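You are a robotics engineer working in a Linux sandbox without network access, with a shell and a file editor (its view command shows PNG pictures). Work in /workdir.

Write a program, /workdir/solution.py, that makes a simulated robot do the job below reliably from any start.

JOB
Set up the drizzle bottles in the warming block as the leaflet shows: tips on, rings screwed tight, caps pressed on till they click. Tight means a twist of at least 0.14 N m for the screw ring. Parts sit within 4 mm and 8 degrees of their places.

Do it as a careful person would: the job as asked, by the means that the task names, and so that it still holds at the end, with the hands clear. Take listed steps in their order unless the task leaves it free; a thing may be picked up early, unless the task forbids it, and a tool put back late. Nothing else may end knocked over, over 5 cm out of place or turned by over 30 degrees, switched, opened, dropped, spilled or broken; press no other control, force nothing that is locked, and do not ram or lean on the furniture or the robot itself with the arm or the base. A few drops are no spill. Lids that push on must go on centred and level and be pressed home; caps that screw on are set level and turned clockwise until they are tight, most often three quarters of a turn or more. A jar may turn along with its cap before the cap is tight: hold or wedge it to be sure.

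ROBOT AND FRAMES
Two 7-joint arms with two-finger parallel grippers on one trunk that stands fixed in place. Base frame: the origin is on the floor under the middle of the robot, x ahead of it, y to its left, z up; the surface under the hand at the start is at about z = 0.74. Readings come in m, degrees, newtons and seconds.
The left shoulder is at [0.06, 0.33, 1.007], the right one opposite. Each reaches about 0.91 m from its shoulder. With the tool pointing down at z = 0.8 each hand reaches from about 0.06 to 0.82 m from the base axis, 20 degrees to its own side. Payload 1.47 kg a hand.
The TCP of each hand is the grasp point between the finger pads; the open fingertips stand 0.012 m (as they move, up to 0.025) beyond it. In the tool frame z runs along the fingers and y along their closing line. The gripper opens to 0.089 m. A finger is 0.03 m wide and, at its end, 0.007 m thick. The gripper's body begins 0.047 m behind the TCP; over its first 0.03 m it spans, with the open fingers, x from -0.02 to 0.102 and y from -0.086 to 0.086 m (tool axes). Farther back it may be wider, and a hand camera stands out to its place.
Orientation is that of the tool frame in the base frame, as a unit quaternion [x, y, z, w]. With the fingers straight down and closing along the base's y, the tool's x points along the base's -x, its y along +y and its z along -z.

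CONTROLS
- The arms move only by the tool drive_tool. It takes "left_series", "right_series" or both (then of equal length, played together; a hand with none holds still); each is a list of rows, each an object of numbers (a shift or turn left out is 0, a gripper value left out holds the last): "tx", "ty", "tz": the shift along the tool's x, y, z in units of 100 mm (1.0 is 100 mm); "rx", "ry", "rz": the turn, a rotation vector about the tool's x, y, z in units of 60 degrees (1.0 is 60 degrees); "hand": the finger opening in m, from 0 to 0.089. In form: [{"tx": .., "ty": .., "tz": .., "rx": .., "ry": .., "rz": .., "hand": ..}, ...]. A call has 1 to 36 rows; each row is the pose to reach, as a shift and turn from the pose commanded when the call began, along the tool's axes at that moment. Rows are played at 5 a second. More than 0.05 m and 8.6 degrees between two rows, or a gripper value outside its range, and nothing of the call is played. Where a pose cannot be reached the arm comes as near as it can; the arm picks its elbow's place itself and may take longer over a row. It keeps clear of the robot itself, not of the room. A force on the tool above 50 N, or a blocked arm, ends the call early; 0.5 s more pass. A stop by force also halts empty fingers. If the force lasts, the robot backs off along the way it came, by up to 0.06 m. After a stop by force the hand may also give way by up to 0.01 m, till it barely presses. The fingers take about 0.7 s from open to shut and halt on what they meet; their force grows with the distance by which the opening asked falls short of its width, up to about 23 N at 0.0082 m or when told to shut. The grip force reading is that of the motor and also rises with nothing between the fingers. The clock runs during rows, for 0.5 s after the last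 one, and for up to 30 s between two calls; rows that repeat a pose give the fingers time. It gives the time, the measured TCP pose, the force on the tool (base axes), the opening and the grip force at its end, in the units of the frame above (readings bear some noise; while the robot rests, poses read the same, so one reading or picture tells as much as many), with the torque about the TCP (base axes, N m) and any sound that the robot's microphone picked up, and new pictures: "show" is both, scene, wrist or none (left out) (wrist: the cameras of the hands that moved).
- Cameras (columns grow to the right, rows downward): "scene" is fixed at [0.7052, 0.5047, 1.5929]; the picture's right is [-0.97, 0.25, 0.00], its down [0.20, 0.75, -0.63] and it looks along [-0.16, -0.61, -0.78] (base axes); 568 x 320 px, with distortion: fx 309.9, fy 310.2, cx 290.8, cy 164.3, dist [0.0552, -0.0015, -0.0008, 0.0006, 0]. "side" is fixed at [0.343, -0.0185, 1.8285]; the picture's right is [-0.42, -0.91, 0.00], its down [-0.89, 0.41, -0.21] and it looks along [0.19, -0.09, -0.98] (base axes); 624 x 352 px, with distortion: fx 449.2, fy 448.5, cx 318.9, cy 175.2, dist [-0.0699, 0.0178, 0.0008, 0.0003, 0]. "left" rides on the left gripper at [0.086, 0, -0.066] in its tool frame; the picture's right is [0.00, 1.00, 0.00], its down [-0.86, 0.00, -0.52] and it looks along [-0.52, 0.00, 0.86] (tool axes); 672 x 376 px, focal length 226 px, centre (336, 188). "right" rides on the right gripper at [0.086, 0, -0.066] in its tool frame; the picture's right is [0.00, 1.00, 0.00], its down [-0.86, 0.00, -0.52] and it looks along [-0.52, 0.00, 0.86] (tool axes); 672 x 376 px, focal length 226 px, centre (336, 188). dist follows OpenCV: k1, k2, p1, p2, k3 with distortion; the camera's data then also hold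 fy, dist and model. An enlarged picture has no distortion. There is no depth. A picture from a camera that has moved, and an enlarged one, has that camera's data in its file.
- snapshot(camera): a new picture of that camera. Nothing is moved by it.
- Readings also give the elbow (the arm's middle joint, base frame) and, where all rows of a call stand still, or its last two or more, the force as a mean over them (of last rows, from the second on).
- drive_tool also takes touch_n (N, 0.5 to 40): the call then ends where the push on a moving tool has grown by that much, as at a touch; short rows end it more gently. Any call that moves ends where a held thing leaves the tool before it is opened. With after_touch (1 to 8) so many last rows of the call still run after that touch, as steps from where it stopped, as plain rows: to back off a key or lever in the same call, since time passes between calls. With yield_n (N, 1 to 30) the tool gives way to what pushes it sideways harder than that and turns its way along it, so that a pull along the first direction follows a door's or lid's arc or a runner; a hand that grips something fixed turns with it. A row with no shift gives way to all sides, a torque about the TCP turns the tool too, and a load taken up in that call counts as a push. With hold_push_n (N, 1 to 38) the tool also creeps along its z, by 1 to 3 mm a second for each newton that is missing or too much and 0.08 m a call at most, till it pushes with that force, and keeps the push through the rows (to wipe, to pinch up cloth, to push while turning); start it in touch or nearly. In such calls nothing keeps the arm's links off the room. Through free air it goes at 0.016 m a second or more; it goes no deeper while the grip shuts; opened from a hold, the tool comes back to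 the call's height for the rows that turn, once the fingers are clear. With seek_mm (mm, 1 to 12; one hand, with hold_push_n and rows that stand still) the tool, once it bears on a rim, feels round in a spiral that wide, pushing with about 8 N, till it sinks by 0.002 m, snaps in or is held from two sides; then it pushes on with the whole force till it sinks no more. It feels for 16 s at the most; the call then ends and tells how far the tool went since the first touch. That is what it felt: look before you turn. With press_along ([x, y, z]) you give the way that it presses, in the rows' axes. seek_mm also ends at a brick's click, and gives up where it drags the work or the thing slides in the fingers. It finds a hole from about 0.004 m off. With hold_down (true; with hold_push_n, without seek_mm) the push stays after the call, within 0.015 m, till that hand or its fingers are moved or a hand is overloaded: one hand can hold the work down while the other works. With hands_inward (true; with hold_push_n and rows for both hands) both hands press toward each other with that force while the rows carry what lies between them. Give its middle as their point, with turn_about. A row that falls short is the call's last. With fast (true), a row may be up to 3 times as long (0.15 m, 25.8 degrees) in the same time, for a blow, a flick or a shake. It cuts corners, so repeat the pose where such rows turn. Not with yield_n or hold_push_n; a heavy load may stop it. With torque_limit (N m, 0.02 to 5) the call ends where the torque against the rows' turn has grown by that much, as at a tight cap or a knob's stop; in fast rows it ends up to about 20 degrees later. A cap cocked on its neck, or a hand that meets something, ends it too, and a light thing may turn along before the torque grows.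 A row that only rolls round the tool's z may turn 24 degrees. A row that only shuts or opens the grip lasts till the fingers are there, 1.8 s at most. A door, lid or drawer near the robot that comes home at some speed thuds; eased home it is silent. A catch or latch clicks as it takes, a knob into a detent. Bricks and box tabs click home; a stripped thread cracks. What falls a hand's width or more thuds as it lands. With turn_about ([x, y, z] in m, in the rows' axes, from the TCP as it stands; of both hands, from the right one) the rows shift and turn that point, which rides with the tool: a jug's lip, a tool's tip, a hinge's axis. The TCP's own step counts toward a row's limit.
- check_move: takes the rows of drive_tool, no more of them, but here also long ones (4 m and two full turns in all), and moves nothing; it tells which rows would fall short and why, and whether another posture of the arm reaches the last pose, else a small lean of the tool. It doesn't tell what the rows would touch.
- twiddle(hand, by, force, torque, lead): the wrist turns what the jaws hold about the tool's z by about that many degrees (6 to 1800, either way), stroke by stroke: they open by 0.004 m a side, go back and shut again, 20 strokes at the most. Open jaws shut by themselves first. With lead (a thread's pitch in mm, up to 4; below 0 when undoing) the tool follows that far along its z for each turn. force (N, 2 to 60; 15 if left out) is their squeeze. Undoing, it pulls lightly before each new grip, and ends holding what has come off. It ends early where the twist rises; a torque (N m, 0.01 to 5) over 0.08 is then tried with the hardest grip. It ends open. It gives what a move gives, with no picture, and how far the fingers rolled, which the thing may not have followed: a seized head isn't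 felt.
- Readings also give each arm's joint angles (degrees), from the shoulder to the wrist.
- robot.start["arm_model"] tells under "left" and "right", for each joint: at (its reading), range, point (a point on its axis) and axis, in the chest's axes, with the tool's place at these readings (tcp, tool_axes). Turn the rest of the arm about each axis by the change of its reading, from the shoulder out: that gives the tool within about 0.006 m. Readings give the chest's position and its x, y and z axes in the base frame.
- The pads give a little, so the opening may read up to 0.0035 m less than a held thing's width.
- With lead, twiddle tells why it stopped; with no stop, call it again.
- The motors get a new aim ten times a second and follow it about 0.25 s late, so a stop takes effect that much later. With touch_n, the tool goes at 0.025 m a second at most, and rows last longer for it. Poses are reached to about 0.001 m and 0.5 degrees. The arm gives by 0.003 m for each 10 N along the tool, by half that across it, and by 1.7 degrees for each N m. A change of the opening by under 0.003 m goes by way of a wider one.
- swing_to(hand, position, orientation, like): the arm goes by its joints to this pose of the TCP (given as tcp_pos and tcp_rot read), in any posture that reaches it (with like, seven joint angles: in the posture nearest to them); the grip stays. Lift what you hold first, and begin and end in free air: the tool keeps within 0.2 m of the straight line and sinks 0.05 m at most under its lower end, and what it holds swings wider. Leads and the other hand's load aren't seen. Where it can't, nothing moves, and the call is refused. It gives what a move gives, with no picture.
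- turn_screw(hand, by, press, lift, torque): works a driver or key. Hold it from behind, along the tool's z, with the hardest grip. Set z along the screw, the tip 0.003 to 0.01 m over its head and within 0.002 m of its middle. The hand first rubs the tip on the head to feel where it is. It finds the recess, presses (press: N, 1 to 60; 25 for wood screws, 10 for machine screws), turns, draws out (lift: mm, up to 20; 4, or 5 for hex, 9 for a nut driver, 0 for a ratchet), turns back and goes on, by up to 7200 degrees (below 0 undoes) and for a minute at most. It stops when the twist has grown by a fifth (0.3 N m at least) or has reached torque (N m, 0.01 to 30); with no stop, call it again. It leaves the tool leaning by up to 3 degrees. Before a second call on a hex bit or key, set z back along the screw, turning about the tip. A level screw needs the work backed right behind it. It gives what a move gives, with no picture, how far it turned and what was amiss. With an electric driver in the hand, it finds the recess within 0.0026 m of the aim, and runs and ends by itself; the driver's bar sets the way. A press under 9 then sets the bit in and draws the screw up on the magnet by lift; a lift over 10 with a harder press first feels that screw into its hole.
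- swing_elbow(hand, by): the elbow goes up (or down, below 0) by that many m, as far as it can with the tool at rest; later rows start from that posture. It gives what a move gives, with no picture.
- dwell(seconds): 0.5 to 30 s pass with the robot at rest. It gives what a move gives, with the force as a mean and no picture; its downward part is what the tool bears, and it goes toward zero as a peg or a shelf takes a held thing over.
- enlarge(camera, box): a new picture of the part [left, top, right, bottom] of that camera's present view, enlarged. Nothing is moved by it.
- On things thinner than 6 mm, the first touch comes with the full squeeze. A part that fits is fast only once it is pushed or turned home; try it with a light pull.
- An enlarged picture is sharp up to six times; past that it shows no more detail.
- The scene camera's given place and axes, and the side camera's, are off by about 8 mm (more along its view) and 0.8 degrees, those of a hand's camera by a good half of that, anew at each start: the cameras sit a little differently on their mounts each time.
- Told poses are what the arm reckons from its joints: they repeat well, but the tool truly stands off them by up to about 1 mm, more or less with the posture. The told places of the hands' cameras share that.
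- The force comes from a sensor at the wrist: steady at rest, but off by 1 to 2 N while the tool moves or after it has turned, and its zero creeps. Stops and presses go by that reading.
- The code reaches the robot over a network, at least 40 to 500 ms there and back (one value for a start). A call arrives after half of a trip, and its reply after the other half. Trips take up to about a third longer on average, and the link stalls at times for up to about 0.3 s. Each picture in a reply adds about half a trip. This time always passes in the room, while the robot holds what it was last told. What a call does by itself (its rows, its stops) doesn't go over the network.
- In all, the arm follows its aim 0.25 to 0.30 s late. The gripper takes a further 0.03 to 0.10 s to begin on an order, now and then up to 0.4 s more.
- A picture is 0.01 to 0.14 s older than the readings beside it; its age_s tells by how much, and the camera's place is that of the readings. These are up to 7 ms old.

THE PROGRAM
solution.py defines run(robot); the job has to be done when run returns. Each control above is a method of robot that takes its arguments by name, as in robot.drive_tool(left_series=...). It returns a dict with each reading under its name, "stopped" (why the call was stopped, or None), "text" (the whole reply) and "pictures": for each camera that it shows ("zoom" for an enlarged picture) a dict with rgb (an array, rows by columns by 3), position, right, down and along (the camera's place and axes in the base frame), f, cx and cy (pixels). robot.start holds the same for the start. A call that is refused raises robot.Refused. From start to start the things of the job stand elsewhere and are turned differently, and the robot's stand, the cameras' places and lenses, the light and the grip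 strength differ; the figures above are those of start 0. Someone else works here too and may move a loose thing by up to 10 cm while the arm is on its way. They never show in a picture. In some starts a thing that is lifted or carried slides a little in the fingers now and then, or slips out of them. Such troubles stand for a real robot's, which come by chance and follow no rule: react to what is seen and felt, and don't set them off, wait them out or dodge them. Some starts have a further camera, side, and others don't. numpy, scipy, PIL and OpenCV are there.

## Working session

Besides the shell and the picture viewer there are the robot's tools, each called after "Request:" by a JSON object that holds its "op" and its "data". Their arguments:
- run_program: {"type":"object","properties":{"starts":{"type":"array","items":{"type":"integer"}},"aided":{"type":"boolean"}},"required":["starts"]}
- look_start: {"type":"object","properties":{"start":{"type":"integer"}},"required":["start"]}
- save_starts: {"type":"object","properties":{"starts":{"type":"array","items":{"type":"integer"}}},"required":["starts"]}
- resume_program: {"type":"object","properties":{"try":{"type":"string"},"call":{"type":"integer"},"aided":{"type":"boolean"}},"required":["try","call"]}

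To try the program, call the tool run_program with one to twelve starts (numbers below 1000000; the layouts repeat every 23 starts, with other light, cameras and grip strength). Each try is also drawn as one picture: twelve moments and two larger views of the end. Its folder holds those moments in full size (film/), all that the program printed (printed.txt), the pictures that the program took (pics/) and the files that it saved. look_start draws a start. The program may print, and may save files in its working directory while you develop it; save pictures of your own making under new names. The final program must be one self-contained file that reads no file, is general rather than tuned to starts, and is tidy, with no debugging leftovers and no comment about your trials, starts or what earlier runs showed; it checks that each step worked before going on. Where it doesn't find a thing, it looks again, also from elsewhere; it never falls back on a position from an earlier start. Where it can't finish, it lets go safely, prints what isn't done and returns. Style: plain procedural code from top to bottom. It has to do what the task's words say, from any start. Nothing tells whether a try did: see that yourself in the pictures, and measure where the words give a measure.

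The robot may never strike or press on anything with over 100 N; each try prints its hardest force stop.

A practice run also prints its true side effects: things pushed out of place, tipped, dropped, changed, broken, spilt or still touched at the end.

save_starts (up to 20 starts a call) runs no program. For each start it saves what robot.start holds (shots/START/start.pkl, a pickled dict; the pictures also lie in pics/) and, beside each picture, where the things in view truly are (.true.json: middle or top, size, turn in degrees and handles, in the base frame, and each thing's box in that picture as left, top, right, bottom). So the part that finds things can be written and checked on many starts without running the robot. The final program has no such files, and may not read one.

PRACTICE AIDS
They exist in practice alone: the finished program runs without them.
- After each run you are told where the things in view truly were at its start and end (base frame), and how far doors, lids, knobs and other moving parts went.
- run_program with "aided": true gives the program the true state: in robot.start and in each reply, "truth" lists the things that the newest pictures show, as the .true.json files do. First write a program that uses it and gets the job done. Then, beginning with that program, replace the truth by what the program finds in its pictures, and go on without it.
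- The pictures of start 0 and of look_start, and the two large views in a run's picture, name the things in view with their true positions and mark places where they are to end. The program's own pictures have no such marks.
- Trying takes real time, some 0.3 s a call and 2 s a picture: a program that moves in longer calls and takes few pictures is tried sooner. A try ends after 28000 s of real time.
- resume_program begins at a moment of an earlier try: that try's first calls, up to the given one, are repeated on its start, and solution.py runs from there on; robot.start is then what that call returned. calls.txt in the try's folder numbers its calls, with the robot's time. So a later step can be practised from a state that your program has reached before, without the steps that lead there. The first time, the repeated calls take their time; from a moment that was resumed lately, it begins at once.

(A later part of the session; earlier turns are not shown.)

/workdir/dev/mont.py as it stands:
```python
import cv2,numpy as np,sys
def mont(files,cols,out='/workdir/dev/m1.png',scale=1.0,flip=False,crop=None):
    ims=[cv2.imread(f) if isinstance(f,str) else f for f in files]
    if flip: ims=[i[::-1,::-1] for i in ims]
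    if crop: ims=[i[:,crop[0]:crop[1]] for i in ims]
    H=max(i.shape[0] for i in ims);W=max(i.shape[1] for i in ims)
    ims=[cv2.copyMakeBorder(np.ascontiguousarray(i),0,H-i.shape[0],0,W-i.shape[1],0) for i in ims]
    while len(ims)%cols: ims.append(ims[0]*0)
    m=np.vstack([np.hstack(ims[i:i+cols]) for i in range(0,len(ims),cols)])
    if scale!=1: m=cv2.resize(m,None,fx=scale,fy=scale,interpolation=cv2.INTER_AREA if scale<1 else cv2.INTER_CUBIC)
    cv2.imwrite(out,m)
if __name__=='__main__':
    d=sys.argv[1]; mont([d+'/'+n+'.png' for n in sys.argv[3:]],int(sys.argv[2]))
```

```bash
cd /workdir/dev; cat src/p30_motion.py src/p40_plan.py
```

```text
# ---------------------------------------------------------------------------------------------
# Keeping clear of things
# ---------------------------------------------------------------------------------------------
def fingertip(opening):
    """How far the fingertips stand beyond the TCP."""
    return np.interp(opening, [0.0, 0.02, 0.036, 0.05, 0.07, WIDE_OPEN], [0.025, 0.0253, 0.0246, 0.023, 0.0187, 0.012])


def finger_balls(opening):
    """The fingers as balls (x, y, z, radius) in the tool frame; the first eight are their ends."""
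    end, pad = fingertip(opening), opening / 2
    rows = [(0.002, 0.002, (-0.0135, -0.0045, 0.0045, 0.0135))]
    rows += [(back, 0.0038, (-0.012, -0.004, 0.004, 0.012)) for back in (0.0038, 0.011)]
    rows += [(back, 0.007, (-0.009, 0.0, 0.009)) for back in (0.018, 0.028, 0.038, 0.048)]
    return np.array([(x, side * (pad + radius), end - back, radius)
                     for back, radius, across in rows for x in across for side in (-1, 1)])


def body_balls(opening, margin=0.004):
    """The gripper behind its fingers as balls (x, y, z, radius) in the tool frame, with a margin."""
    end, pad = fingertip(opening), opening / 2
    balls = []
    for side in (-1, 1):
        balls += [(0, side * (pad + out), end - back, 0.012 + margin)
                  for out, back in ((0.018, 0.055), (0.030, 0.064), (0.042, 0.068))]
        balls += [(0, side * 0.026, z, 0.028 + margin) for z in (-0.074, -0.10, -0.13)]
        balls += [(x, side * y, -0.056, 0.01 + margin) for x in (-0.016, 0.016) for y in (0.012, 0.038)]
        balls += [(-0.044, side * 0.009, z, 0.015 + margin) for z in (-0.093, -0.11)]
    balls += [(0.092, 0, -0.076, 0.023 + margin), (0.055, 0, -0.108, 0.012 + margin)]
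    balls += [(0, 0, z, radius + margin) for z, radius in ((-0.16, 0.04), (-0.2, 0.046), (-0.245, 0.052))]
    return np.array(balls)


def part_balls(kind):
    """A part as balls in its own frame."""
    radius = RADIUS[kind]
    if kind == "bottle":
        return np.array([(0, 0, z, r) for z, r in ((0.022, radius), (0.06, radius), (0.106, 0.014))])
    return np.array([(0, 0, HEIGHT[kind] / 2, max(radius, HEIGHT[kind] / 2))])


def part_boxes(part):
    """A part as boxes (pose, half sizes)."""
    kind, radius = part["kind"], RADIUS[part["kind"]]
    layers = {"bottle": [(radius, 0.0, 0.088), (0.013, 0.088, 0.120)],
              "tip": [(0.0115, 0.0, 0.02), (0.007, 0.02, 0.04)]}.get(kind, [(radius * 0.93, 0.0, HEIGHT[kind])])
    return [(part["pose"] @ frame(at=[0, 0, (low + high) / 2]), [r, r, (high - low) / 2]) for r, low, high in layers]


def block_box():
    return world["block"] @ frame(at=[0, 0, -BLOCK_SIZE[2] / 2]), BLOCK_SIZE / 2


def floor_boxes():
    return [(frame(at=[0.8, 0, TABLE_Z - 0.1]), [1.0, 1.5, 0.1]), (world["board"], BOARD_SIZE / 2)]


def thing_boxes(without=()):
    """The block and the parts as boxes."""
    return boxes_of([part for part in world["parts"] if not any(part is other for other in without)])


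def obstacles(without=()):
    """All there is to keep clear of, with zones for the leaflet, the side wall and an unsurveyed table."""
    unknown = [] if world["surveyed"] else [(frame(at=[0.8, 0, TABLE_Z]), [1.0, 1.5, 0.14])]
    if world["block"] is None:
        return unknown
    zones = [(world["board"] @ frame(turn([0, 1, 0], 18), [0.335, 0, 0.11]), [0.075, 0.45, 0.17]),
             (world["board"] @ frame(at=[0, -0.86, 0.3]), [1.0, 0.2, 0.6])]
    return floor_boxes() + zones + unknown + thing_boxes(without)


def clearance(poses, balls, boxes):
    """For each pose, the least gap between its balls and the boxes."""
    points = place(poses, balls[:, :3])
    least = np.full(points.shape[:-2], np.inf)
    for pose, half in boxes:
        beyond = np.abs((points - pose[:3, 3]) @ pose[:3, :3]) - half
        gap = length(np.maximum(beyond, 0)) + np.minimum(beyond.max(-1), 0) - balls[:, 3]
        least = np.minimum(least, gap.min(-1))
    return least


def arm_clearance(hand, joints, boxes):
    _, elbow, wrist = forward(hand, joints)
    along = np.stack([elbow + share * (wrist - elbow) for share in (0.0, 0.33, 0.66, 1.0)], -2)
    return clearance(frame(at=along), np.array([[0, 0, 0, 0.068]]), boxes).min(-1)


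# ---------------------------------------------------------------------------------------------
# Moving
# ---------------------------------------------------------------------------------------------
def note(reply):
    world["reading"] = reply
    return reply


def tool_pose(hand):
    reading = world["reading"]
    return frame(Rotation.from_quat(reading[hand + "_tcp_rot"]).as_matrix(), reading[hand + "_tcp_pos"])


def opening_of(hand):
    return world["reading"][hand + "_opening"]


def joints_of(hand):
    return np.array(world["reading"][hand + "_joint angles"], float)


def drive(robot, hand, rows, **options):
    return note(robot.drive_tool(**{hand + "_series": rows}, **options))


def glide(robot, hand, target, **options):
    """Moves the tool straight to target."""
    change = inverse(tool_pose(hand)) @ target
    twist = Rotation.from_matrix(change[:3, :3]).as_rotvec(degrees=True)
    count = min(35, 1 + int(max(length(change[:3, 3]) / 0.015, length(twist) / 5.0)))
    whole = np.r_[change[:3, 3] * 10, twist / 60]
    rows = [dict(zip(("tx", "ty", "tz", "rx", "ry", "rz"), (whole * (k + 1) / count).tolist())) for k in range(count)]
    return drive(robot, hand, rows, **options)


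def set_opening(robot, hand, opening):
    return drive(robot, hand, [{"hand": float(min(opening, WIDE_OPEN))}] * 2)


def swing(robot, hand, joints, pose):
    reply = note(robot.swing_to(hand=hand, position=pose[:3, 3].tolist(), like=joints.tolist(),
                                orientation=Rotation.from_matrix(pose[:3, :3]).as_quat().tolist()))
    if reply["stopped"]:
        raise RuntimeError(f"the {hand} arm stopped on its way: {reply['stopped']}")


def carried_balls(hand):
    """The gripper and what it holds."""
    balls = [finger_balls(opening_of(hand)), body_balls(opening_of(hand))]
    held = world["held"].get(hand)
    if held is not None:
        load = part_balls(held["kind"])
        balls.append(np.c_[place(held["grip"], load[:, :3]), load[:, 3]])
    return np.vstack(balls)


def raised(hand, pose, near):
    """Joint angles for the tool high above pose, drawn toward the shoulder as far as the reach demands."""
    inward = unit((world["arms"][hand]["point"][0] - pose[:3, 3]) * [1, 1, 0])
    rise = max(0.0, TABLE_Z + 0.33 - pose[2, 3])
    pulls = np.array([0.0, 0.04, 0.08, 0.13, 0.2])
    joints, cost = postures(hand, shifted(pose, rise * UP + pulls[:, None] * inward), near)
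    return [joints[np.argmin(cost + 5 * pulls)]] if np.isfinite(cost.min()) else []


def rest_pose(hand, ahead=0.28, aside=0.38):
    return frame(tool_axes(0.0, 0.0), [ahead, SIDE[hand] * aside, TABLE_Z + 0.36])


def travel(robot, hand, target, near=None):
    """Takes the tool through free air to target, by the joints, on a way that is clear of the known things."""
    (joints,), (cost,) = postures(hand, target[None], near)
    if not np.isfinite(cost):
        raise RuntimeError(f"a pose is out of the {hand} arm's reach")
    start, boxes, balls = joints_of(hand), obstacles([world["held"].get(hand)]), carried_balls(hand)
    above_start, above_end = raised(hand, tool_pose(hand), start), raised(hand, target, joints)
    middle = list(postures(hand, rest_pose(hand, ahead=0.42, aside=0.25)[None])[0])
    ways = [[], above_start, above_end, above_start + above_end, above_start + middle + above_end]
    shares, worth = np.linspace(0, 1, 30)[:, None], []
    for vias in ways:
        stops = [start] + vias + [joints]
        path = np.vstack([a + shares * (b - a) for a, b in zip(stops, stops[1:])])
        poses = forward(hand, path)[0]
        gap = np.minimum(clearance(poses, balls, boxes), arm_clearance(hand, path, boxes))
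        from_ends = [length(poses[:, :3, 3] - poses[end, :3, 3]) for end in (0, -1)]
        wanted = np.min([np.minimum(gap[end], 0.012) + 0.2 * from_ends[end] for end in (0, -1)], 0)
        worth.append(min(0.0, np.min(gap - np.minimum(wanted, 0.04) + 0.003)))
        if worth[-1] == 0.0:
            break
    stops, legs = [start] + ways[int(np.argmax(worth))] + [joints], []
    for a, b in zip(stops, stops[1:]):
        count = 1 + int(np.max(np.abs(b - a) / [45, 45, 45, 45, 90, 60, 200]))
        legs += [a + (b - a) * (k + 1) / count for k in range(count)]
    for leg in legs[:-1]:
        swing(robot, hand, leg, forward(hand, leg)[0])
    swing(robot, hand, joints, target)


def rest(robot, hands=HANDS):
    """Takes these hands out of the way."""
    for hand in hands:
        if length(tool_pose(hand)[:3, 3] - rest_pose(hand)[:3, 3]) > 0.02:
            travel(robot, hand, rest_pose(hand))


def make_room(robot, hand):
    rest(robot, [other for other in HANDS if other != hand])


# ---------------------------------------------------------------------------------------------
# Choosing a hand and a grip that suit both where a part lies and where it is to go
# ---------------------------------------------------------------------------------------------
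APPROACH = 0.085
OPEN_FOR = {"bottle": 0.062, "tip": 0.037, "ring": 0.048, "cap": 0.026}
# The stretch of each part's axis to grip, and how much of it makes a firm hold.
GRIP_ZONE = {"bottle": (0.046, 0.080, 0.020), "tip": (0.003, 0.015, 0.008),
             "ring": (0.002, 0.019, 0.010), "cap": (0.002, 0.016, 0.009)}
# What the fingers must leave free of a part and of its seat: (half width, from, to) along its axis.
KEEP_FREE = {"bottle": [(0.04, 0.03, 0.046)], "tip": [(0.0075, -0.016, 0.0015), (0.022, -0.035, -0.022)],
             "ring": [(0.022, -0.03, -0.006)], "cap": [(0.006, -0.025, -0.004), (0.018, -0.04, -0.025)]}
# How far above its seat a part is clear of what it goes on.
HOVER = {"bottle": 0.062, "tip": 0.025, "ring": 0.062, "cap": 0.025}


@functools.cache
def grips_for(kind):
    """For each lean of the tool against a part's axis, the tool's poses in the part's frame that hold it, with costs."""
    low, high, firm = GRIP_ZONE[kind]
    end, grips = fingertip(WIDTH[kind]), []
    across, depth = (a.ravel() for a in np.meshgrid(np.arange(-16, 17) * 0.0015, np.arange(-0.004, 0.024, 0.001)))
    axis = np.linspace(low, high, 16)[:, None] * UP
    free = np.array([[x, 0, z] for half, a, b in KEEP_FREE[kind]
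                     for x in np.linspace(-half, half, 9) for z in np.linspace(a, b, 4)])
    for lean in [*range(-130, 101, 10), 107, 120, 130]:
        rot = tool_axes(0.0, lean)
        tools = frame(rot, UP * (low + high) / 2 - np.c_[across, 0 * across, end - depth] @ rot.T)
        on_axis, on_free = place(inverse(tools), axis), place(inverse(tools), free)
        within = np.minimum(0.0145 - np.abs(on_axis[..., 0]), np.minimum(end - on_axis[..., 2], on_axis[..., 2] + 0.008))
        hold = np.clip(within / 0.005, 0, 1).mean(1) * (high - low) / firm
        good = ((hold > 0.55) & (np.minimum(0.0155 - np.abs(on_free[..., 0]), end - on_free[..., 2]).max(1) < -0.0022)
                & (clearance(tools, body_balls(WIDTH[kind]), part_boxes(dict(kind=kind, pose=frame()))) > 0))
        cost = 6 * (1 - np.minimum(hold, 1)) + 40 * np.abs(across) + abs(lean) / 40 + 1.5 * (kind == "ring" and lean != 0)
        if good.any():
            grips.append((tools[good], cost[good]))
    return grips


def fingertip_gap(poses, kind, boxes):
    return clearance(poses, np.vstack([finger_balls(opening)[:8] for opening in (WIDTH[kind], OPEN_FOR[kind])]), boxes)


def crowding(poses, kind, without):
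    """The cost of how near the open gripper comes to things when it goes in to poses (inf: too near)."""
    way = np.stack([backed_off(poses, back) for back in (0.0, 0.02, 0.05, APPROACH)])
    fingers = np.vstack([finger_balls(opening) for opening in (WIDTH[kind], OPEN_FOR[kind])])
    gap = np.minimum(clearance(way, fingers, thing_boxes(without)),
                     clearance(way, body_balls(OPEN_FOR[kind]), obstacles(without)) / 2).min(0)
    grounded = clearance(way, fingers, floor_boxes()).min(0) < 0.0012
    return np.where((gap < 0.0015) | grounded, np.inf, 5 * np.clip(1 - gap / 0.012, 0, 1) ** 2)


def reaching(hand, poses, cost, ends):
    """Adds to the cost of tool poses how awkward they and the poses ends(poses) are for the arm. Also gives joints."""
    joints, cost = np.zeros((len(poses), 7)), cost.copy()
    open_ = np.flatnonzero(np.isfinite(cost))
    if len(open_):
        joints[open_], awkward = postures(hand, poses[open_])
        gap = arm_clearance(hand, joints[open_], obstacles())
        cost[open_] += awkward + np.where(gap < 0.004, np.inf, 3 * np.clip(1 - gap / 0.03, 0, 1))
    for end in ends:
        open_ = np.flatnonzero(np.isfinite(cost))
        if len(open_):
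            cost[open_] += 0.3 * postures(hand, end(poses[open_]), joints[open_])[1]
    return joints, cost


def pick_options(part, lay_at=None):
    """The best way to take a part up, for each hand and lean. With lay_at it must be possible to lay it down so tilted."""
    kind, options = part["kind"], []
    spun = part["pose"] @ frame(turn(UP, np.arange(0, 360, 90 if kind == "bottle" else 15)))
    for tools, costs in grips_for(kind):
        if lay_at is not None:
            laid = resting_poses(kind, lay_at, [[0.0, 0.0, TABLE_Z]], [0.0])[:, None] @ tools
            costs = np.where(fingertip_gap(laid, kind, floor_boxes()[:1]).max(0) > 0.002, costs, np.inf)
        poses = spun[(spun @ tools[0])[:, 2, 2] < -0.33, None] @ tools
        if not len(poses):
            continue
        gap = fingertip_gap(poses, kind, floor_boxes())
        cost = np.where(gap > 0.0018, costs + np.clip((0.005 - gap) / 0.003, 0, 1), np.inf)
        best = cost.argmin(1)
        poses, cost = poses[np.arange(len(best)), best], cost.min(1)
        cost += crowding(poses, kind, [part]) + np.degrees(np.arccos(np.minimum(-poses[:, 2, 2], 1))) / 40
        for hand in HANDS:
            joints, total = reaching(hand, poses, cost, [lambda p: backed_off(p, APPROACH), lambda p: shifted(p, 0.05 * UP)])
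            total += history_cost(part, hand, poses)
            k = total.argmin()
            if np.isfinite(total[k]):
                options.append(dict(part=part, hand=hand, pick=poses[k], pick_joints=joints[k], tool=tools[best[k]],
                                    cost=total[k]))
    return sorted(options, key=lambda option: option["cost"])


def alike(a, b):
    """Whether tool poses point and are rolled nearly the same."""
    return np.trace(np.swapaxes(a[..., :3, :3], -1, -2) @ b[..., :3, :3], axis1=-2, axis2=-1) > 2.85


def history_cost(part, hand, poses):
    """Shuns the grasps that have failed near a part, and favours the one that the hand is already poised for."""
    cost = -1.5 * (alike(poses, tool_pose(hand)) & (length(poses[:, :3, 3] - tool_pose(hand)[:3, 3]) < 0.22))
    for failed_hand, failed in world["failed"]:
        if failed_hand == hand and length(failed[:3, 3] - centre_of(part)) < 0.05:
            cost = cost + 3.0 * alike(poses, failed)
    return cost


def place_option(hand, kind, tool, targets, rise, without):
    """The best of some poses for a part that is held with the tool at tool in its frame."""
    poses = targets @ tool
    cost = np.where(poses[:, 2, 2] < 0.35, 0.0, np.inf)
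    cost[np.isfinite(cost)] = crowding(poses[np.isfinite(cost)], kind, without)
    joints, cost = reaching(hand, poses, cost, [lambda p: shifted(p, rise * UP), lambda p: backed_off(p, 0.06)])
    k = cost.argmin()
    return dict(target=targets[k], put=poses[k], put_joints=joints[k], cost=cost[k])


def best_plan(picks, places):
    """The cheapest pair of a way to pick and one of places(pick), or None."""
    best = None
    for pick in picks:
        if best is not None and pick["cost"] > best["cost"]:
            break
        for put in places(pick):
            if pick["cost"] + put["cost"] < (np.inf if best is None else best["cost"]):
                best = {**pick, **put, "cost": pick["cost"] + put["cost"]}
    return best


def stack_in(well):
    return [part for part in world["parts"] if part["well"] == well]


def seat_pose(kind, well):
    """Where a part is to be let go in a well or on the bottle there."""
    if kind == "bottle":
        return world["block"] @ frame(at=[0, (well - 1) * WELL_PITCH, -WELL_DEPTH])
    foot = place(stack_in(well)[0]["pose"], [UP * (THREAD_START if kind == "ring" else SEAT[kind])])[0]
    return frame(world["block"][:3, :3], foot)


def seat_option(hand, kind, tool, well, part):
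    targets = seat_pose(kind, well) @ frame(turn(UP, np.arange(0, 360, 90 if kind == "bottle" else 15)))
    return dict(place_option(hand, kind, tool, targets, HOVER[kind], [part] + stack_in(well)), well=well)


def resting_poses(kind, tilt, spots, yaws):
    """Poses of a part so tilted with its middle over spots and its lowest point just over them, either side up."""
    rots = np.array([turn(UP, yaw) @ turn([0, 1, 0], tilt) @ turn(UP, spin) for yaw in yaws for spin in (0, 180)])
    poses = frame(rots, -rots[:, :, 2] * HEIGHT[kind] / 2)
    poses = shifted(poses, (0.001 - lowest(kind, poses))[:, None] * UP)
    return shifted(poses, np.array(spots)[:, None]).reshape(-1, 4, 4)


def free_spots(part):
    """Some flat, roomy places on the board or the table within easy reach."""
    board, room = (world["board"], BOARD_SIZE / 2), HEIGHT[part["kind"]] / 2 + 0.02
    spots = np.array(list(itertools.product(np.arange(0.38, 0.72, 0.02), np.arange(-0.36, 0.37, 0.02), [TABLE_Z])))
    on_board = inside(board, spots, -room)
    spots = (spots + on_board[:, None] * BOARD_SIZE[2] * UP)[on_board | ~inside(board, spots, room)]
    gap = clearance(frame(at=spots + 0.01 * UP), np.zeros((1, 4)), thing_boxes([part])) - room
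    cost = np.where(gap > 0, length(spots[:, :2] - [0.52, 0.0]) - 4 * np.minimum(gap, 0.08), np.inf)
    chosen = []
    for _ in range(5):
        chosen.append(spots[cost.argmin()])
        cost[length(spots - chosen[-1]) < 0.08] += 1.0
    return chosen


def lay_option(hand, part, tool, tilt):
    targets = resting_poses(part["kind"], tilt, free_spots(part), np.arange(0, 360 if tilt else 180, 30))
    return dict(place_option(hand, part["kind"], tool, targets, 0.03, [part]), well=None)


def plan_seating(part, wells):
    """A plan that takes a part straight to one of these wells, or None."""
    return best_plan(pick_options(part),
                     lambda pick: [seat_option(pick["hand"], part["kind"], pick["tool"], well, part) for well in wells])


def plan_relay(part):
    """A plan that lays a part down again where and how it is easier to take, or None."""
    kind, tilt = part["kind"], tilt_of(part["pose"])
    for lay_at in (105, 125) if tilt > 135 else (0, min(REST_TILTS[kind], key=lambda rest: abs(rest - tilt))):
        plan = best_plan(pick_options(part, lay_at)[:12],
                         lambda pick: [lay_option(pick["hand"], part, pick["tool"], lay_at)])
        if plan is not None:
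            return plan
    return None
```

```bash
cd /workdir/dev; cat lib.py dbg.py t15.py ds.py; cat ../solution.py | tail -120
```

```text
import glob,time,sys
for _f in sorted(glob.glob('/workdir/dev/src/p*.py')): exec(compile(open(_f).read(),_f,'exec'))
from ds import *
np.set_printoptions(precision=2,suppress=True,linewidth=170)
def views_of(d):
    V=[]; world['on_tool']={x['hand']:inverse(x['tool'])@told_camera(x['pic']) for x in d['shots']}
    for x in d['shots']:
        v=make_view(x['pic'],x['hand'],x['opening']); v['tag']=x['tag']; v['thing']=x.get('thing'); v['rgb']=x['pic']['rgb']; V.append(v)
    return V
import os
def setup(s):
    """views + calibration (cached)"""
    d=load(s); V=views_of(d); f=f'/workdir/dev/cache_{s}.pkl'
    b=np.array([t for t in d['truth'] if t['name']=='warming block'][0]['centre'])+[0,0,.028]
    world['mount']={h:frame() for h in HANDS}; world['parts']=[]; world['held']={}
    if os.path.exists(f): world['mount']=pickle.load(open(f,'rb'))
    else:
        for h in HANDS:
            vs=[v for v in V if v['hand']==h and v['tag']!='close']
            vs=[v for v in vs if v['tag']=='cal']+vs[2:4]
            x,share=fit_edges(vs,block_outline,lambda x,v: inverse(v['told']@nudge(x))@frame(at=b),[0.005,0.005,0.008]+[0.6]*3,[0.008,0.006,0.004,0.002,0.001,0.0005,0.0005])
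            world['mount'][h]=nudge(x)
        pickle.dump(world['mount'],open(f,'wb'))
    world['block']=frame(at=b)
    world['board']=world['block']@frame(at=[BOARD_AHEAD,0,-0.062]); load_arms(d['start'])
    return d,V
KIND={'drizzle bottle':'bottle','piping tip':'tip','screw ring':'ring','tip cap':'cap'}
def draw(v,kind,pose,img=None,col=(0,255,0),z=1):
    img=cv2.resize(np.ascontiguousarray(v['rgb'][...,::-1]),None,fx=z,fy=z,interpolation=cv2.INTER_CUBIC) if img is None else img
    p,uv,n,_=visible_edges(v,outline_of({kind:0.0}),inverse(camera_of(v))@pose,[])
    for a in uv: cv2.circle(img,tuple(np.round(((a+0.5)*z-0.5)*16).astype(int)),10,col,-1,cv2.LINE_AA,4)
    return img


# ======== development hooks
import pickle, time
np.set_printoptions(precision=4,suppress=True,linewidth=170)
def dump(name,obj):
    pickle.dump(obj,open(name+'.pkl','wb'))
def pack(p):
    q=dict(p); q['rgb']=cv2.imencode('.png',p['rgb'])[1]; return q
_LOG=open('log.txt','w')
def log(*a):
    print(*a,file=_LOG,flush=True)
from lib import *
import json
rng=np.random.default_rng(int(sys.argv[1]))
for s in map(int,sys.argv[2:]):
    st=pickle.load(open(f'/workdir/shots/{s}/start.pkl','rb')); load_arms(st); note(st)
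    T={}
    for f in glob.glob(f'/workdir/shots/{s}/pics/*.true.json'):
        j=json.load(open(f)); j=j if isinstance(j,list) else j.get('things',j)
        for t in j: T[t['name'],tuple(t['centre'])]=t
    T=list(T.values())
    b=np.array([t for t in T if t['name']=='warming block'][0]['centre'])+[0,0,.028]
    world.update(block=frame(at=b),parts=[],held={},failed=[],surveyed=True); world['board']=world['block']@frame(at=[0.06,0,-0.062])
    for t in T:
        if t['name'] in KIND:
            k=KIND[t['name']]; yaw=t['yaw'] if t['tilt']==0 else rng.uniform(0,360); c=np.array(t['centre'])
            if 10<t['tilt']<60:
                e=c[:2]-world['board'][:2,3]; o=np.abs(e)-BOARD_SIZE[:2]/2; i=o.argmax(); yaw=np.degrees(np.arctan2(*(np.eye(2)[i]*np.sign(e))[::-1]))
            R=turn(UP,yaw)@turn([0,1,0],t['tilt'])
            world['parts'].append(dict(kind=k,pose=frame(R,c-R[:,2]*HEIGHT[k]/2),well=None))
    print('==',s,b,len(world['parts']))
    for k in SEAT:
        wells=[0,1,2]; out=[]
        for p in sorted([p for p in world['parts'] if p['kind']==k],key=lambda p:-tilt_of(p['pose'])):
            t0=time.time(); w=wells if k!='bottle' else [wells[rng.integers(len(wells))]]
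            pl=plan_seating(p,w); txt=f"t{tilt_of(p['pose']):.0f}@{centre_of(p)[:2]}"
            if pl is None:
                r=plan_relay(p)
                if r is None: txt+=' NO PLAN AT ALL'
                else:
                    txt+=f" RELAY({r['hand'][0]} c{r['cost']:.1f} pick{angle_between(r['pick'][:3,2],-UP):.0f} put{angle_between(r['put'][:3,2],-UP):.0f} t{tilt_of(r['target']):.0f})"
                    p['pose']=r['target']; 
                    if tilt_of(p['pose'])>100 and k!='tip': p['pose']=resting_poses(k,90,[np.r_[centre_of(p)[:2],lowest(k,p['pose'])-0.002]],[np.degrees(np.arctan2(p['pose'][1,2],p['pose'][0,2]))])[0]
                    pl=plan_seating(p,w)
            if pl is None: txt+=' FAIL'; well=w[0]
            else:
                well=pl['well']; beta=np.degrees(np.arctan2(pl['tool'][0,2],-pl['tool'][2,2]))
                txt+=f" {pl['hand'][0]} w{well} c{pl['cost']:.1f} pick{angle_between(pl['pick'][:3,2],-UP):.0f} b{beta:.0f} {time.time()-t0:.0f}s"
            p['pose']=seat_pose(k,well); p['well']=well; wells.remove(well)
            if k=='ring': p['pose']=shifted(p['pose'],-0.009*UP)
            out.append(txt)
        print('  ',k,' | '.join(out),flush=True)
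import pickle,cv2,numpy as np,glob
from mont import mont
def load(s,run='009'):
    d=pickle.load(open(f'/workdir/runs/{run}_start{s}/data.pkl','rb'))
    for x in d['shots']: x['pic']['rgb']=cv2.imdecode(x['pic']['rgb'],1)
    return d
STARTS=[0,2,4,5,8,9,11,13,14,15,16,22]
    return drive(robot, hand, rows, **options)


def set_opening(robot, hand, opening):
    return drive(robot, hand, [{"hand": float(min(opening, WIDE_OPEN))}])


def swing(robot, hand, joints, pose):
    note(robot.swing_to(hand=hand, position=pose[:3, 3].tolist(), like=joints.tolist(),
                        orientation=Rotation.from_matrix(pose[:3, :3]).as_quat().tolist()))


def carried_balls(hand):
    """The gripper and what it holds."""
    balls = gripper_balls(opening_of(hand))
    held = world["held"].get(hand)
    if held is not None:
        load = part_balls(held["kind"])
        balls = np.vstack([balls, np.c_[place(held["grip"], load[:, :3]), load[:, 3]]])
    return balls


def raised(hand, pose):
    """Joint angles for the tool high above pose, drawn toward the shoulder as far as the reach demands."""
    inward = unit((world["arms"][hand]["point"][0] - pose[:3, 3]) * [1, 1, 0])
    rise = max(0.0, world["block"][2, 3] + 0.27 - pose[2, 3])
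    pulls = np.array([0.0, 0.04, 0.08, 0.13, 0.2])
    joints, cost = postures(hand, shifted(pose, rise * UP + pulls[:, None] * inward))
    return [joints[np.argmin(cost + 5 * pulls)]] if np.isfinite(cost.min()) else []


def travel(robot, hand, target, joints=None):
    """Takes the tool through free air to target, by the joints, on a way that is clear of the known things."""
    if joints is None:
        joints = postures(hand, target[None])[0][0]
    start, boxes, balls = joints_of(hand), obstacles([world["held"].get(hand)]), carried_balls(hand)
    above_start, above_end = raised(hand, tool_pose(hand)), raised(hand, target)
    middle = [postures(hand, rest_pose(hand, ahead=0.42, aside=0.25)[None])[0][0]]
    ways = [[], above_start, above_end, above_start + above_end, above_start + middle + above_end]
    shares = np.linspace(0, 1, 30)[:, None]
    worth = []
    for vias in ways:
        stops = [start] + vias + [joints]
        path = np.vstack([a + shares * (b - a) for a, b in zip(stops, stops[1:])])
        poses = forward(hand, path)[0]
        gap = np.minimum(clearance(poses, balls, boxes), arm_clearance(hand, path, boxes))
        wanted = np.minimum(0.03, np.minimum(gap[0] + 0.2 * length(poses[:, :3, 3] - poses[0, :3, 3]),
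                                             gap[-1] + 0.2 * length(poses[:, :3, 3] - poses[-1, :3, 3])) - 0.003)
        worth.append(min(0.0, np.min(gap - wanted)))
        if worth[-1] == 0.0:
            break
    stops = [start] + ways[int(np.argmax(worth))] + [joints]
    legs = []
    for a, b in zip(stops, stops[1:]):
        count = 1 + int(np.max(np.abs(b - a) / [45, 45, 45, 45, 90, 60, 200]))
        legs += [a + (b - a) * (k + 1) / count for k in range(count)]
    for leg in legs[:-1]:
        swing(robot, hand, leg, forward(hand, leg)[0])
    swing(robot, hand, joints, target)


def rest_pose(hand, ahead=0.28, aside=0.38):
    side = 1 if hand == "left" else -1
    return frame(tool_axes(0.0, 0.0), [ahead, side * aside, TABLE_Z + 0.36])

# ======== development hooks
import pickle, time
np.set_printoptions(precision=4,suppress=True,linewidth=170)
def dump(name,obj):
    pickle.dump(obj,open(name+'.pkl','wb'))
def pack(p):
    q=dict(p); q['rgb']=cv2.imencode('.png',p['rgb'])[1]; return q
_LOG=open('log.txt','w')
def log(*a):
    print(*a,file=_LOG,flush=True)
def run(robot):
    note(robot.start); load_arms(robot.start)
    T=robot.start['truth']
    b=[t for t in T if t['name']=='warming block'][0]
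    world.update(block=frame(at=np.array(b['centre'])+[0,0,0.028]),parts=[],held={})
    out=[]
    def shot(hand,tag,box):
        r=robot.enlarge(camera=hand,box=box)
        out.append(dict(tag=tag,hand=hand,pic=pack(r['pictures']['zoom']),tool=tool_pose(hand),opening=opening_of(hand),truth=r.get('truth'),joints=joints_of(hand)))
        log(tag,hand,tool_pose(hand)[:3,3],joints_of(hand),world['reading']['clock'])
    def go(hand,pose):
        q,c=postures(hand,pose[None])
        if not np.isfinite(c[0]): log('unreachable',pose[:3,3]); return False
        try: travel(robot,hand,pose)
        except robot.Refused as e: log('refused',e); return False
        return True
    for hand in HANDS: travel(robot,hand,rest_pose(hand))
    bx,by,bz=world['block'][:3,3]
    for hand,s in (('left',1),('right',-1)):
        for x,y in ((-0.08,0.30),(0.09,0.28),(0.07,0.02),(-0.10,0.04)):
            R=tool_axes(0,17)
            if go(hand,frame(R,np.array([bx+x,by+s*y,1.19])-R@CAMERA_AT)): shot(hand,'survey',[126,0,546,235])
        sh=world['arms'][hand]['point'][0]
        az=np.degrees(np.arctan2(by-sh[1],bx-sh[0]))
        for hd,lean in ((az+115,0),(az,0),(az,45),(az-115,0)):
            R=tool_axes(hd,lean)
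            ray=unit(R@CAMERA_AXES@[0,-0.25,1])
            if go(hand,frame(R,np.array([bx,by+s*0.03,bz])-ray*0.26-R@CAMERA_AT)): shot(hand,'cal',[126,0,546,235])
        # close looks at parts
        for t in T:
            k=t['name'].split()[-1]
            if k not in HEIGHT: continue
            c=np.array(t['centre'])
            if (c[1]>by)!=(s>0): continue
            a=np.degrees(np.arctan2(c[1]-sh[1],c[0]-sh[0]))
            for hd,lean in ((a+50*np.sign(np.sin(t['yaw'])),0),(a,15),(a,30),(a,40)):
                R=tool_axes(hd,lean)
                P=frame(R,c-R[:,2]*(0.16 if k=='bottle' else 0.15))
                if go(hand,P):
                    cam=CAMERA_AXES.T@(R.T@(c-P[:3,3])-CAMERA_AT); f=robot.start['pictures'][hand]['f']
                    u,v=336+f*cam[0]/cam[2],188+f*cam[1]/cam[2]; r=f*(0.09 if k=='bottle' else 0.045)/cam[2]
                    shot(hand,'close',[int(u-r),int(v-r),int(u+r),int(v+r)]); out[-1]['thing']=t
                    break
        travel(robot,hand,rest_pose(hand))
    dump('data',dict(shots=out,truth=T,start={k:v for k,v in robot.start.items() if k!='pictures'}))
```

View /workdir/start0/pics/000_side.png

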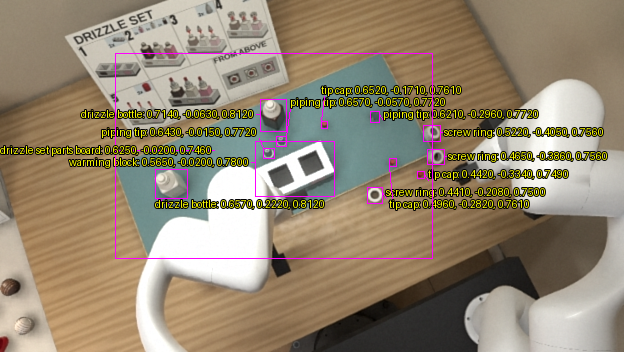

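View /workdir/start0/pics/000_left.png

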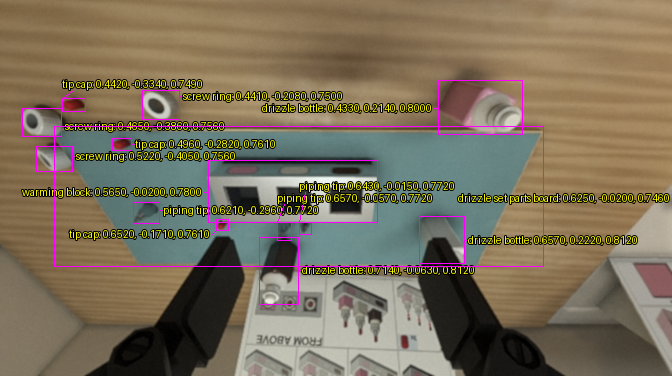

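```bash
cd /workdir/dev; cat a.txt b.txt; head -c 5000 t1.txt; cat t9.py
```

```text
== 0 [ 0.56 -0.02  0.81] 12
   bottle t0@[ 0.71 -0.06] r w0 c0.6 pick10 b10 0s | t0@[0.66 0.22] l w1 c0.1 pick0 b0 0s | t0@[0.43 0.21] r w2 c0.3 pick0 b0 0s
   tip t0@[ 0.62 -0.3 ] r w0 c0.4 pick0 b0 1s | t0@[ 0.66 -0.06] r w1 c3.3 pick0 b0 0s | t0@[ 0.64 -0.01] r w2 c4.6 pick10 b-10 0s
   ring t25@[ 0.47 -0.39] r w0 c3.4 pick17 b-40 1s | t24@[ 0.52 -0.41] r w1 c0.9 pick24 b0 1s | t0@[ 0.44 -0.21] l w2 c0.2 pick0 b0 1s
   cap t0@[ 0.65 -0.17] r w0 c0.4 pick0 b0 1s | t0@[ 0.44 -0.33] r w1 c0.9 pick0 b0 1s | t0@[ 0.5  -0.28] r w2 c0.7 pick0 b0 1s
== 2 [0.56 0.08 0.81] 12
   bottle t0@[ 0.71 -0.03] r w0 c0.9 pick10 b10 0s | t0@[0.61 0.32] l w2 c0.1 pick0 b0 0s | t0@[0.53 0.39] l w1 c0.9 pick10 b10 0s
   tip t107@[ 0.43 -0.04] l w0 c8.0 pick7 b-100 0s | t0@[0.65 0.23] l w2 c0.4 pick0 b0 1s | t0@[ 0.45 -0.25] r w1 c1.1 pick0 b0 1s
   ring t0@[ 0.69 -0.28] r w0 c0.1 pick0 b0 1s | t0@[ 0.52 -0.15] l w1 c0.2 pick0 b0 1s | t0@[ 0.45 -0.18] l w2 c0.3 pick0 b0 1s
   cap t0@[0.49 0.16] r w0 c2.4 pick20 b-20 1s | t0@[ 0.75 -0.25] r w1 c1.6 pick10 b-10 1s | t0@[ 0.57 -0.23] l w2 c2.4 pick20 b20 1s
== 5 [0.61 0.03 0.81] 12
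   bottle t0@[0.71 0.07] l w1 c0.6 pick10 b10 0s | t0@[0.72 0.31] l w2 c1.6 pick20 b20 0s | t0@[0.53 0.09] r w0 c0.2 pick0 b0 0s
   tip t0@[ 0.73 -0.09] r w0 c2.0 pick10 b10 1s | t0@[ 0.49 -0.18] l w2 c0.5 pick0 b0 1s | t0@[ 0.59 -0.2 ] r w1 c0.9 pick0 b0 1s
   ring t0@[0.79 0.06] l w1 c5.3 pick30 b30 1s | t0@[ 0.67 -0.26] r w0 c1.1 pick0 b0 1s | t0@[ 0.49 -0.27] r w2 c2.9 pick10 b10 1s
   cap t180@[ 0.49 -0.22] NO PLAN AT ALL FAIL | t0@[ 0.76 -0.23] r w2 c2.2 pick20 b20 1s | t0@[ 0.54 -0.08] l w1 c1.5 pick10 b-10 1s
== 8 [0.67 0.08 0.81] 12
   bottle t0@[0.6  0.26] l w1 c0.2 pick0 b0 0s | t0@[0.82 0.1 ] l w2 c2.1 pick30 b30 0s | t0@[0.81 0.28] l w0 c3.2 pick20 b20 0s
   tip t108@[0.54 0.11] r w1 c14.7 pick1 b107 0s | t0@[ 0.52 -0.09] l w2 c0.5 pick0 b0 1s | t0@[ 0.52 -0.15] l w0 c2.0 pick10 b10 1s
   ring t0@[ 0.58 -0.16] r w0 c2.2 pick10 b10 1s | t0@[ 0.86 -0.23] r w1 c4.2 pick30 b30 1s | t0@[ 0.71 -0.21] r w2 c4.2 pick30 b30 1s
   cap t92@[ 0.69 -0.3 ] NO PLAN AT ALL FAIL | t0@[0.52 0.14] l w2 c0.5 pick0 b0 1s | t0@[ 0.57 -0.3 ] r w1 c2.3 pick20 b20 1s
== 9 [ 0.56 -0.02  0.81] 12
   bottle t90@[0.62 0.45] l w2 c3.7 pick20 b70 0s | t90@[0.37 0.17] r w1 c4.5 pick20 b70 0s | t90@[0.38 0.29] r w0 c3.6 pick50 b-40 0s
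   tip t0@[ 0.65 -0.29] r w0 c0.4 pick0 b0 1s | t0@[ 0.71 -0.41] r w1 c0.4 pick0 b0 1s | t0@[ 0.73 -0.32] r w2 c0.5 pick0 b0 1s
   ring t23@[ 0.48 -0.4 ] r w1 c0.8 pick23 b0 1s | t0@[ 0.66 -0.34] r w0 c0.2 pick0 b0 1s | t0@[ 0.48 -0.12] l w2 c2.3 pick10 b-10 1s
   cap t0@[0.75 0.04] l w1 c2.2 pick20 b20 1s | t0@[0.67 0.02] l w2 c1.0 pick0 b0 1s | t0@[ 0.62 -0.15] r w0 c5.2 pick10 b-10 1s
== 11 [ 0.56 -0.02  0.81] 12
   bottle t90@[0.4  0.25] r w0 c3.7 pick50 b-40 1s | t0@[0.64 0.3 ] l w1 c0.1 pick0 b0 0s | t0@[0.57 0.2 ] l w2 c0.2 pick0 b0 0s
   tip t0@[ 0.67 -0.11] r w0 c0.4 pick0 b0 1s | t0@[ 0.72 -0.16] r w1 c1.0 pick0 b0 1s | t0@[ 0.76 -0.08] r w2 c2.8 pick20 b20 1s
   ring t90@[ 0.46 -0.27] l w0 c4.7 pick18 b80 1s | t0@[0.42 0.09] r w2 c0.2 pick0 b0 1s | t0@[ 0.73 -0.34] r w1 c2.6 pick0 b0 1s
   cap t90@[ 0.43 -0.19] l w2 c3.8 pick0 b-90 0s | t0@[ 0.42 -0.04] r w0 c0.6 pick0 b0 1s | t0@[ 0.73 -0.4 ] r w1 c1.6 pick0 b0 1s
== 13 [ 0.67 -0.07  0.81] 12
   bottle t0@[0.69 0.25] l w1 c1.3 pick20 b20 0s | t0@[0.65 0.1 ] l w2 c0.7 pick10 b10 0s | t0@[0.84 0.12] l w0 c6.2 pick40 b40 0s
   tip t107@[ 0.54 -0.27] r w0 c6.6 pick7 b100 0s | t0@[ 0.73 -0.25] r w1 c0.9 pick0 b0 1s | t0@[ 0.71 -0.31] r w2 c2.0 pick10 b10 1s
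   ring t0@[ 0.6  -0.43] r w1 c0.5 pick0 b0 1s | t0@[ 0.79 -0.04] r w2 c7.7 pick20 b20 1s | t0@[ 0.85 -0.15] r w0 c6.1 pick50 b50 1s
   cap t0@[ 0.55 -0.4 ] r w1 c1.3 pick0 b0 1s | t0@[ 0.64 -0.37] r w0 c1.7 pick10 b10 1s | t0@[ 0.55 -0.36] r w2 c1.8 pick10 b10 1s
== 15 [ 0.56 -0.02  0.81] 12
   bottle t90@[0.57 0.45] l w1 c3.9 pick50 b-40 0s | t90@[0.38 0.12] l w2 c3.9 pick20 b70 0s | t0@[0.7  0.04] l w0 c0.7 pick10 b10 0s
   tip t0@[ 0.69 -0.05] r w0 c0.9 pick0 b0 1s | t0@[ 0.68 -0.37] r w1 c0.4 pick0 b0 1s | t0@[ 0.7  -0.32] r w2 c0.5 pick0 b0 1s
   ring t0@[ 0.52 -0.38] r w1 c0.2 pick0 b0 1s | t0@[ 0.75 -0.22] r w0 c1.3 pick0 b0 1s | t0@[ 0.66 -0.21] r w2 c0.2 pick0 b0 1s
   cap t0@[0.48 0.08] r w0 c1.2 pick10 b-10 1s | t0@[ 0.71 -0.12] r w2 c2.2 pick20 b20 1s | t0@[ 0.44 -0.12] l w1 c1.9 pick10 b-10 1s
== 16 [0.61 0.03 0.81] 12
   bottle t0@[0.76 0.34] l w0 c0.6 pick10 b10 0s | t0@[0.71 0.15] l w2 c0.4 pick0 b0 0s | t0@[0.72 0.08] l w1 c0.7 pick10 b10 0s
   tip t107@[ 0.77 -0.37] RELAY(r c8.7 pick3 put3 t107) r w0 c6.2 pick7 b100 1s | t0@[ 0.6  -0.26] r w1 c0.9 pick0 b0 1s | t0@[ 0.78 -0.26] r w2 c2.7 pick20 b20 1s
   ring t0@[ 0.5  -0.33] r w0 c0.4 pick0 b0 1s | t0@[ 0.79 -0.14] r w2 c3.1 pick20 b20 1s | t0@[ 0.72 -0.04] r w1 c5.1 pick10 b10 1s
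   cap t0@[ 0.49 -0.2 ] r w0 c0.6 pick0 b0 1s | t0@[ 0.6 -0.3] r w1 c2.2 pick20 b20 1s | t0@[ 0.47 -0.06] l w2 c1.9 pick10 b-10 1s
== 4 [0.61 0.03 0.81] 12
   bottle t0@[0.66 0.2 ] l w1 c0.1 pick0 b0 0s | t0@[0.65 0.35] l w2 c0.6 pick10 b10 0s | t0@[0.76 0.33] l w0 c0.6 pick10 b10 0s
   tip t0@[ 0.51 -0.16] l w2 c0.8 pick0 b0 1s | t0@[0.8  0.09] l w1 c4.9 pick20 b20 1s | t0@[ 0.61 -0.29] r w0 c0.5 pick0 b0 1s
   ring t40@[0.52 0.12] r w0 c1.5 pick40 b0 1s | t0@[ 0.7  -0.27] r w1 c0.6 pick0 b0 1s | t0@[ 0.6  -0.13] r w2 c3.8 pick30 b-30 1s
   cap t0@[0.68 0.02] NO PLAN AT ALL FAIL | t0@[ 0.63 -0.39] r w1 c1.5 pick0 b0 1s | t0@[ 0.62 -0.25] r w2 c2.8 pick20 b20 1s
== 0 ['scene', 'right', 'left', 'side'] [0.4612, 0.0392, 1.0194] [0.3789, -0.3396, 1.096] [0.0, 0.0001, 1.0071] [[1.0, 0.0, 0.0], [0.0, 1.0, 0.0], [0.0, 0.0, 1.0]]
   drizzle bottle [0.433, 0.214, 0.8] [0.044, 0.044, 0.12] -107.0 0 [0.74, 0.86] 
   drizzle bottle [0.657, 0.222, 0.812] [0.044, 0.044, 0.12] -175.0 0 [0.752, 0.872] 
   drizzle bottle [0.714, -0.063, 0.812] [0.044, 0.044, 0.12] -139.0 0 [0.752, 0.872] 
   drizzle set pa [0.625, -0.02, 0.746] [0.74, 0.3, 0.012] -90.0 0 [0.74, 0.752] 
   piping tip     [0.621, -0.296, 0.772] [0.025, 0.025, 0.04] -59.0 0 [0.752, 0.792] 
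   piping tip     [0.643, -0.015, 0.772] [0.025, 0.025, 0.04] 80.0 0 [0.752, 0.792] 
   piping tip     [0.657, -0.057, 0.772] [0.025, 0.025, 0.04] -174.0 0 [0.752, 0.792] 
   screw ring     [0.441, -0.208, 0.75] [0.036, 0.036, 0.02] -7.0 0 [0.74, 0.76] 
   screw ring     [0.465, -0.386, 0.756] [0.036, 0.036, 0.02] 96.0 25 [0.738, 0.775] 
   screw ring     [0.522, -0.405, 0.756] [0.036, 0.036, 0.02] -11.0 24 [0.739, 0.774] 
   tip cap        [0.442, -0.334, 0.749] [0.014, 0.014, 0.018] -121.0 0 [0.74, 0.758] 
   tip cap        [0.496, -0.282, 0.761] [0.014, 0.014, 0.018] 47.0 0 [0.752, 0.77] 
   tip cap        [0.652, -0.171, 0.761] [0.014, 0.014, 0.018] 104.0 0 [0.752, 0.77] 
   warming block  [0.565, -0.02, 0.78] [0.236, 0.08, 0.056] -90.0 0 [0.752, 0.808] 
== 1 ['scene', 'right', 'left', 'side'] [0.4071, 0.2203, 1.0603] [0.4345, -0.1589, 1.0495] [-0.0001, -0.0001, 1.007] [[1.0, 0.0, 0.0], [0.0, 1.0, 0.0], [0.0, 0.0, 1.0]]
   drizzle bottle [0.495, 0.068, 0.8] [0.044, 0.044, 0.12] -124.0 0 [0.74, 0.86] 
   drizzle bottle [0.712, 0.49, 0.812] [0.044, 0.044, 0.12] 29.0 0 [0.752, 0.872] 
   drizzle bottle [0.715, 0.242, 0.812] [0.044, 0.044, 0.12] -57.0 0 [0.752, 0.872] 
   drizzle set pa [0.675, 0.13, 0.746] [0.74, 0.3, 0.012] -90.0 0 [0.74, 0.752] 
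   piping tip     [0.623, -0.087, 0.772] [0.025, 0.025, 0.04] -39.0 0 [0.752, 0.792] 
   piping tip     [0.683, -0.076, 0.772] [0.025, 0.025, 0.04] -73.0 0 [0.752, 0.792] 
   piping tip     [0.729, -0.051, 0.772] [0.025, 0.025, 0.04] -148.0 0 [0.752, 0.792] 
   screw ring     [0.567, -0.253, 0.757] [0.036, 0.036, 0.02] 12.0 26 [0.738, 0.775] 
   screw ring     [0.731, 0.005, 0.762] [0.036, 0.036, 0.02] -179.0 0 [0.752, 0.772] 
   screw ring     [0.743, 0.154, 0.762] [0.036, 0.036, 0.02] 2.0 0 [0.752, 0.772] 
   tip cap        [0.514, -0.191, 0.749] [0.014, 0.014, 0.018] 109.0 0 [0.74, 0.758] 
   tip cap        [0.66, -0.173, 0.761] [0.014, 0.014, 0.018] -78.0 0 [0.752, 0.77] 
   tip cap        [0.779, -0.067, 0.761] [0.014, 0.014, 0.018] -119.0 0 [0.752, 0.77] 
   warming block  [0.615, 0.13, 0.78] [0.236, 0.08, 0.056] -90.0 0 [0.752, 0.808] 
== 2 ['scene', 'right', 'left', 'side'] [0.4407, 0.1418, 1.0155] [0.4057, -0.2225, 1.0805] [-0.0001, -0.0001, 1.0071] [[1.0, 0.0, 0.0], [-0.0, 1.0, 0.0], [0.0, 0.0, 1.0]]
   drizzle bottle [0.529, 0.388, 0.812] [0.044, 0.044, 0.12] 50.0 0 [0.752, 0.872] 
   drizzle bottle [0.614, 0.324, 0.812] [0.044, 0.044, 0.12] 48.0 0 [0.752, 0.872] 
   drizzle bottle [0.708, -0.026, 0.812] [0.044, 0.044, 0.12] -7.0 0 [0.752, 0.872] 
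   drizzle set pa [0.625, 0.08, 0.746] [0.74, 0.3, 0.012] -90.0 0 [0.74, 0.752] 
   piping tip     [0.434, -0.043, 0.748] [0.025, 0.025, 0.04] 82.0 107 [0.725, 0.771] 
   piping tip     [0.454, -0.247, 0.76] [0.025, 0.025, 0.04] 6.0 0 [0.74, 0.78] 
   piping tip     [0.652, 0.235, 0.772] [0.025, 0.025, 0.04] -49.0 0 [0.752, 0.792] 
   screw ring     [0.454, -0.181, 0.75] [0.036, 0.036, 0.02] 83.0 0 [0.74, 0.76] 
   screw ring     [0.517, -0.148, 0.762] [0.036, 0.036, 0.02] 60.0 0 [0.752, 0.772] 
   screw ring     [0.686, -0.275, 0.762] [0.036, 0.036, 0.02] -57.0 0 [0.752, 0.772] 
   tip cap        [0.488, 0.16, 0.761] [0.014, 0.014, 0.018] -94.0 0 [0.752, 0.77] 
   tip cap        [0.571, -0.228, 0.761] [0.014, 0.014, 0.018] 132.0 0 [0.752, 0.77] 
   tip cap        [0.751, -0.253, 0.761] [0.014, 0.014, 0.018] -129.0 0 [0.752, 0.77] 
   warming block  [0.565, 0.08, 0.78] [0.236, 0.08, 0.056] -90.0 0 [0.752, 0.808] 
== 3 ['scene', 'right', 'left', 'side'] [0.4116, 0.2117, 1.019] [0.4368, -0.1529, 1.07] [0.0, 0.0, 1.007] [[1.0, 0.0, 0.0], [-0.0, 1.0, 0.0], [0.0, 0.0, 1.0]]
   drizzle bottle [0.636, 0.402, 0.812] [0.044, 0.044, 0.12] 171.0 0 [0.752, 0.872] 
   drizzle bottle [0.745, 0.33, 0.812] [0.044, 0.044, 0.12] 84.0 0 [0.752, 0.872] 
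   drizzle bottle [0.764, -0.025, 0.812] [0.044, 0.044, 0.12] 135.0 0 [0.752, 0.872] 
   drizzle set pa [0.675, 0.08, 0.746] [0.74, 0.3, 0.012] -90.0 0 [0.74, 0.752] 
   piping tip     [0.474, -0.151, 0.76] [0.025, 0.025, 0.04] 163.0 0 [0.74, 0.78] 
   piping tip     [0.547, -0.065, 0.772] [0.025, 0.025, 0.04] -76.0 0 [0.752, 0.792] 
   piping tip     [0.779, -0.231, 0.772] [0.025, 0.025, 0.04] 115.0 0 [0.752, 0.792] 
   screw ring     [0.504, 0.136, 0.75] [0.036, 0.036, 0.02] -162.0 0 [0.74, 0.76] 
   screw ring     [0.61, -0.232, 0.762] [0.036, 0.036, 0.02] 111.0 0 [0.752, 0.772] 
   screw ring     [0.from lib import *
def truth_at(d,c):
    T=[t for t in d['truth'] if t['name'] in KIND]; t=min(T,key=lambda t:length(np.array(t['centre'])-c))
    e=length(np.array(t['centre'])-c)
    return (KIND[t['name']],t['tilt'],float(round(e*1e3,1))) if e<0.03 else None
for s in map(int,sys.argv[1:]):
    d,V=setup(s); vs=[v for v in V if v['tag']!='close']
    t0=time.time()
    out=find_parts(vs,['bottle','ring','cap','tip'],[])
    print('==',s,len(out),round(time.time()-t0),read_labels(vs,[b for p in out for b in part_boxes(p)]))
    for k in HEIGHT:
        print('  ',k,' ; '.join(f"{p['share']:.2f} t{tilt_of(p['pose']):.0f} {p['colour']} {np.round(p.get('dbg',0),2)} {(lambda t:'ok' if t and t[0]==k and t[2]<3 and abs(t[1]-tilt_of(p['pose']))<8 else '*** '+str(t))(truth_at(d,centre_of(p)))}" for p in out if p['kind']==k),flush=True)
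```

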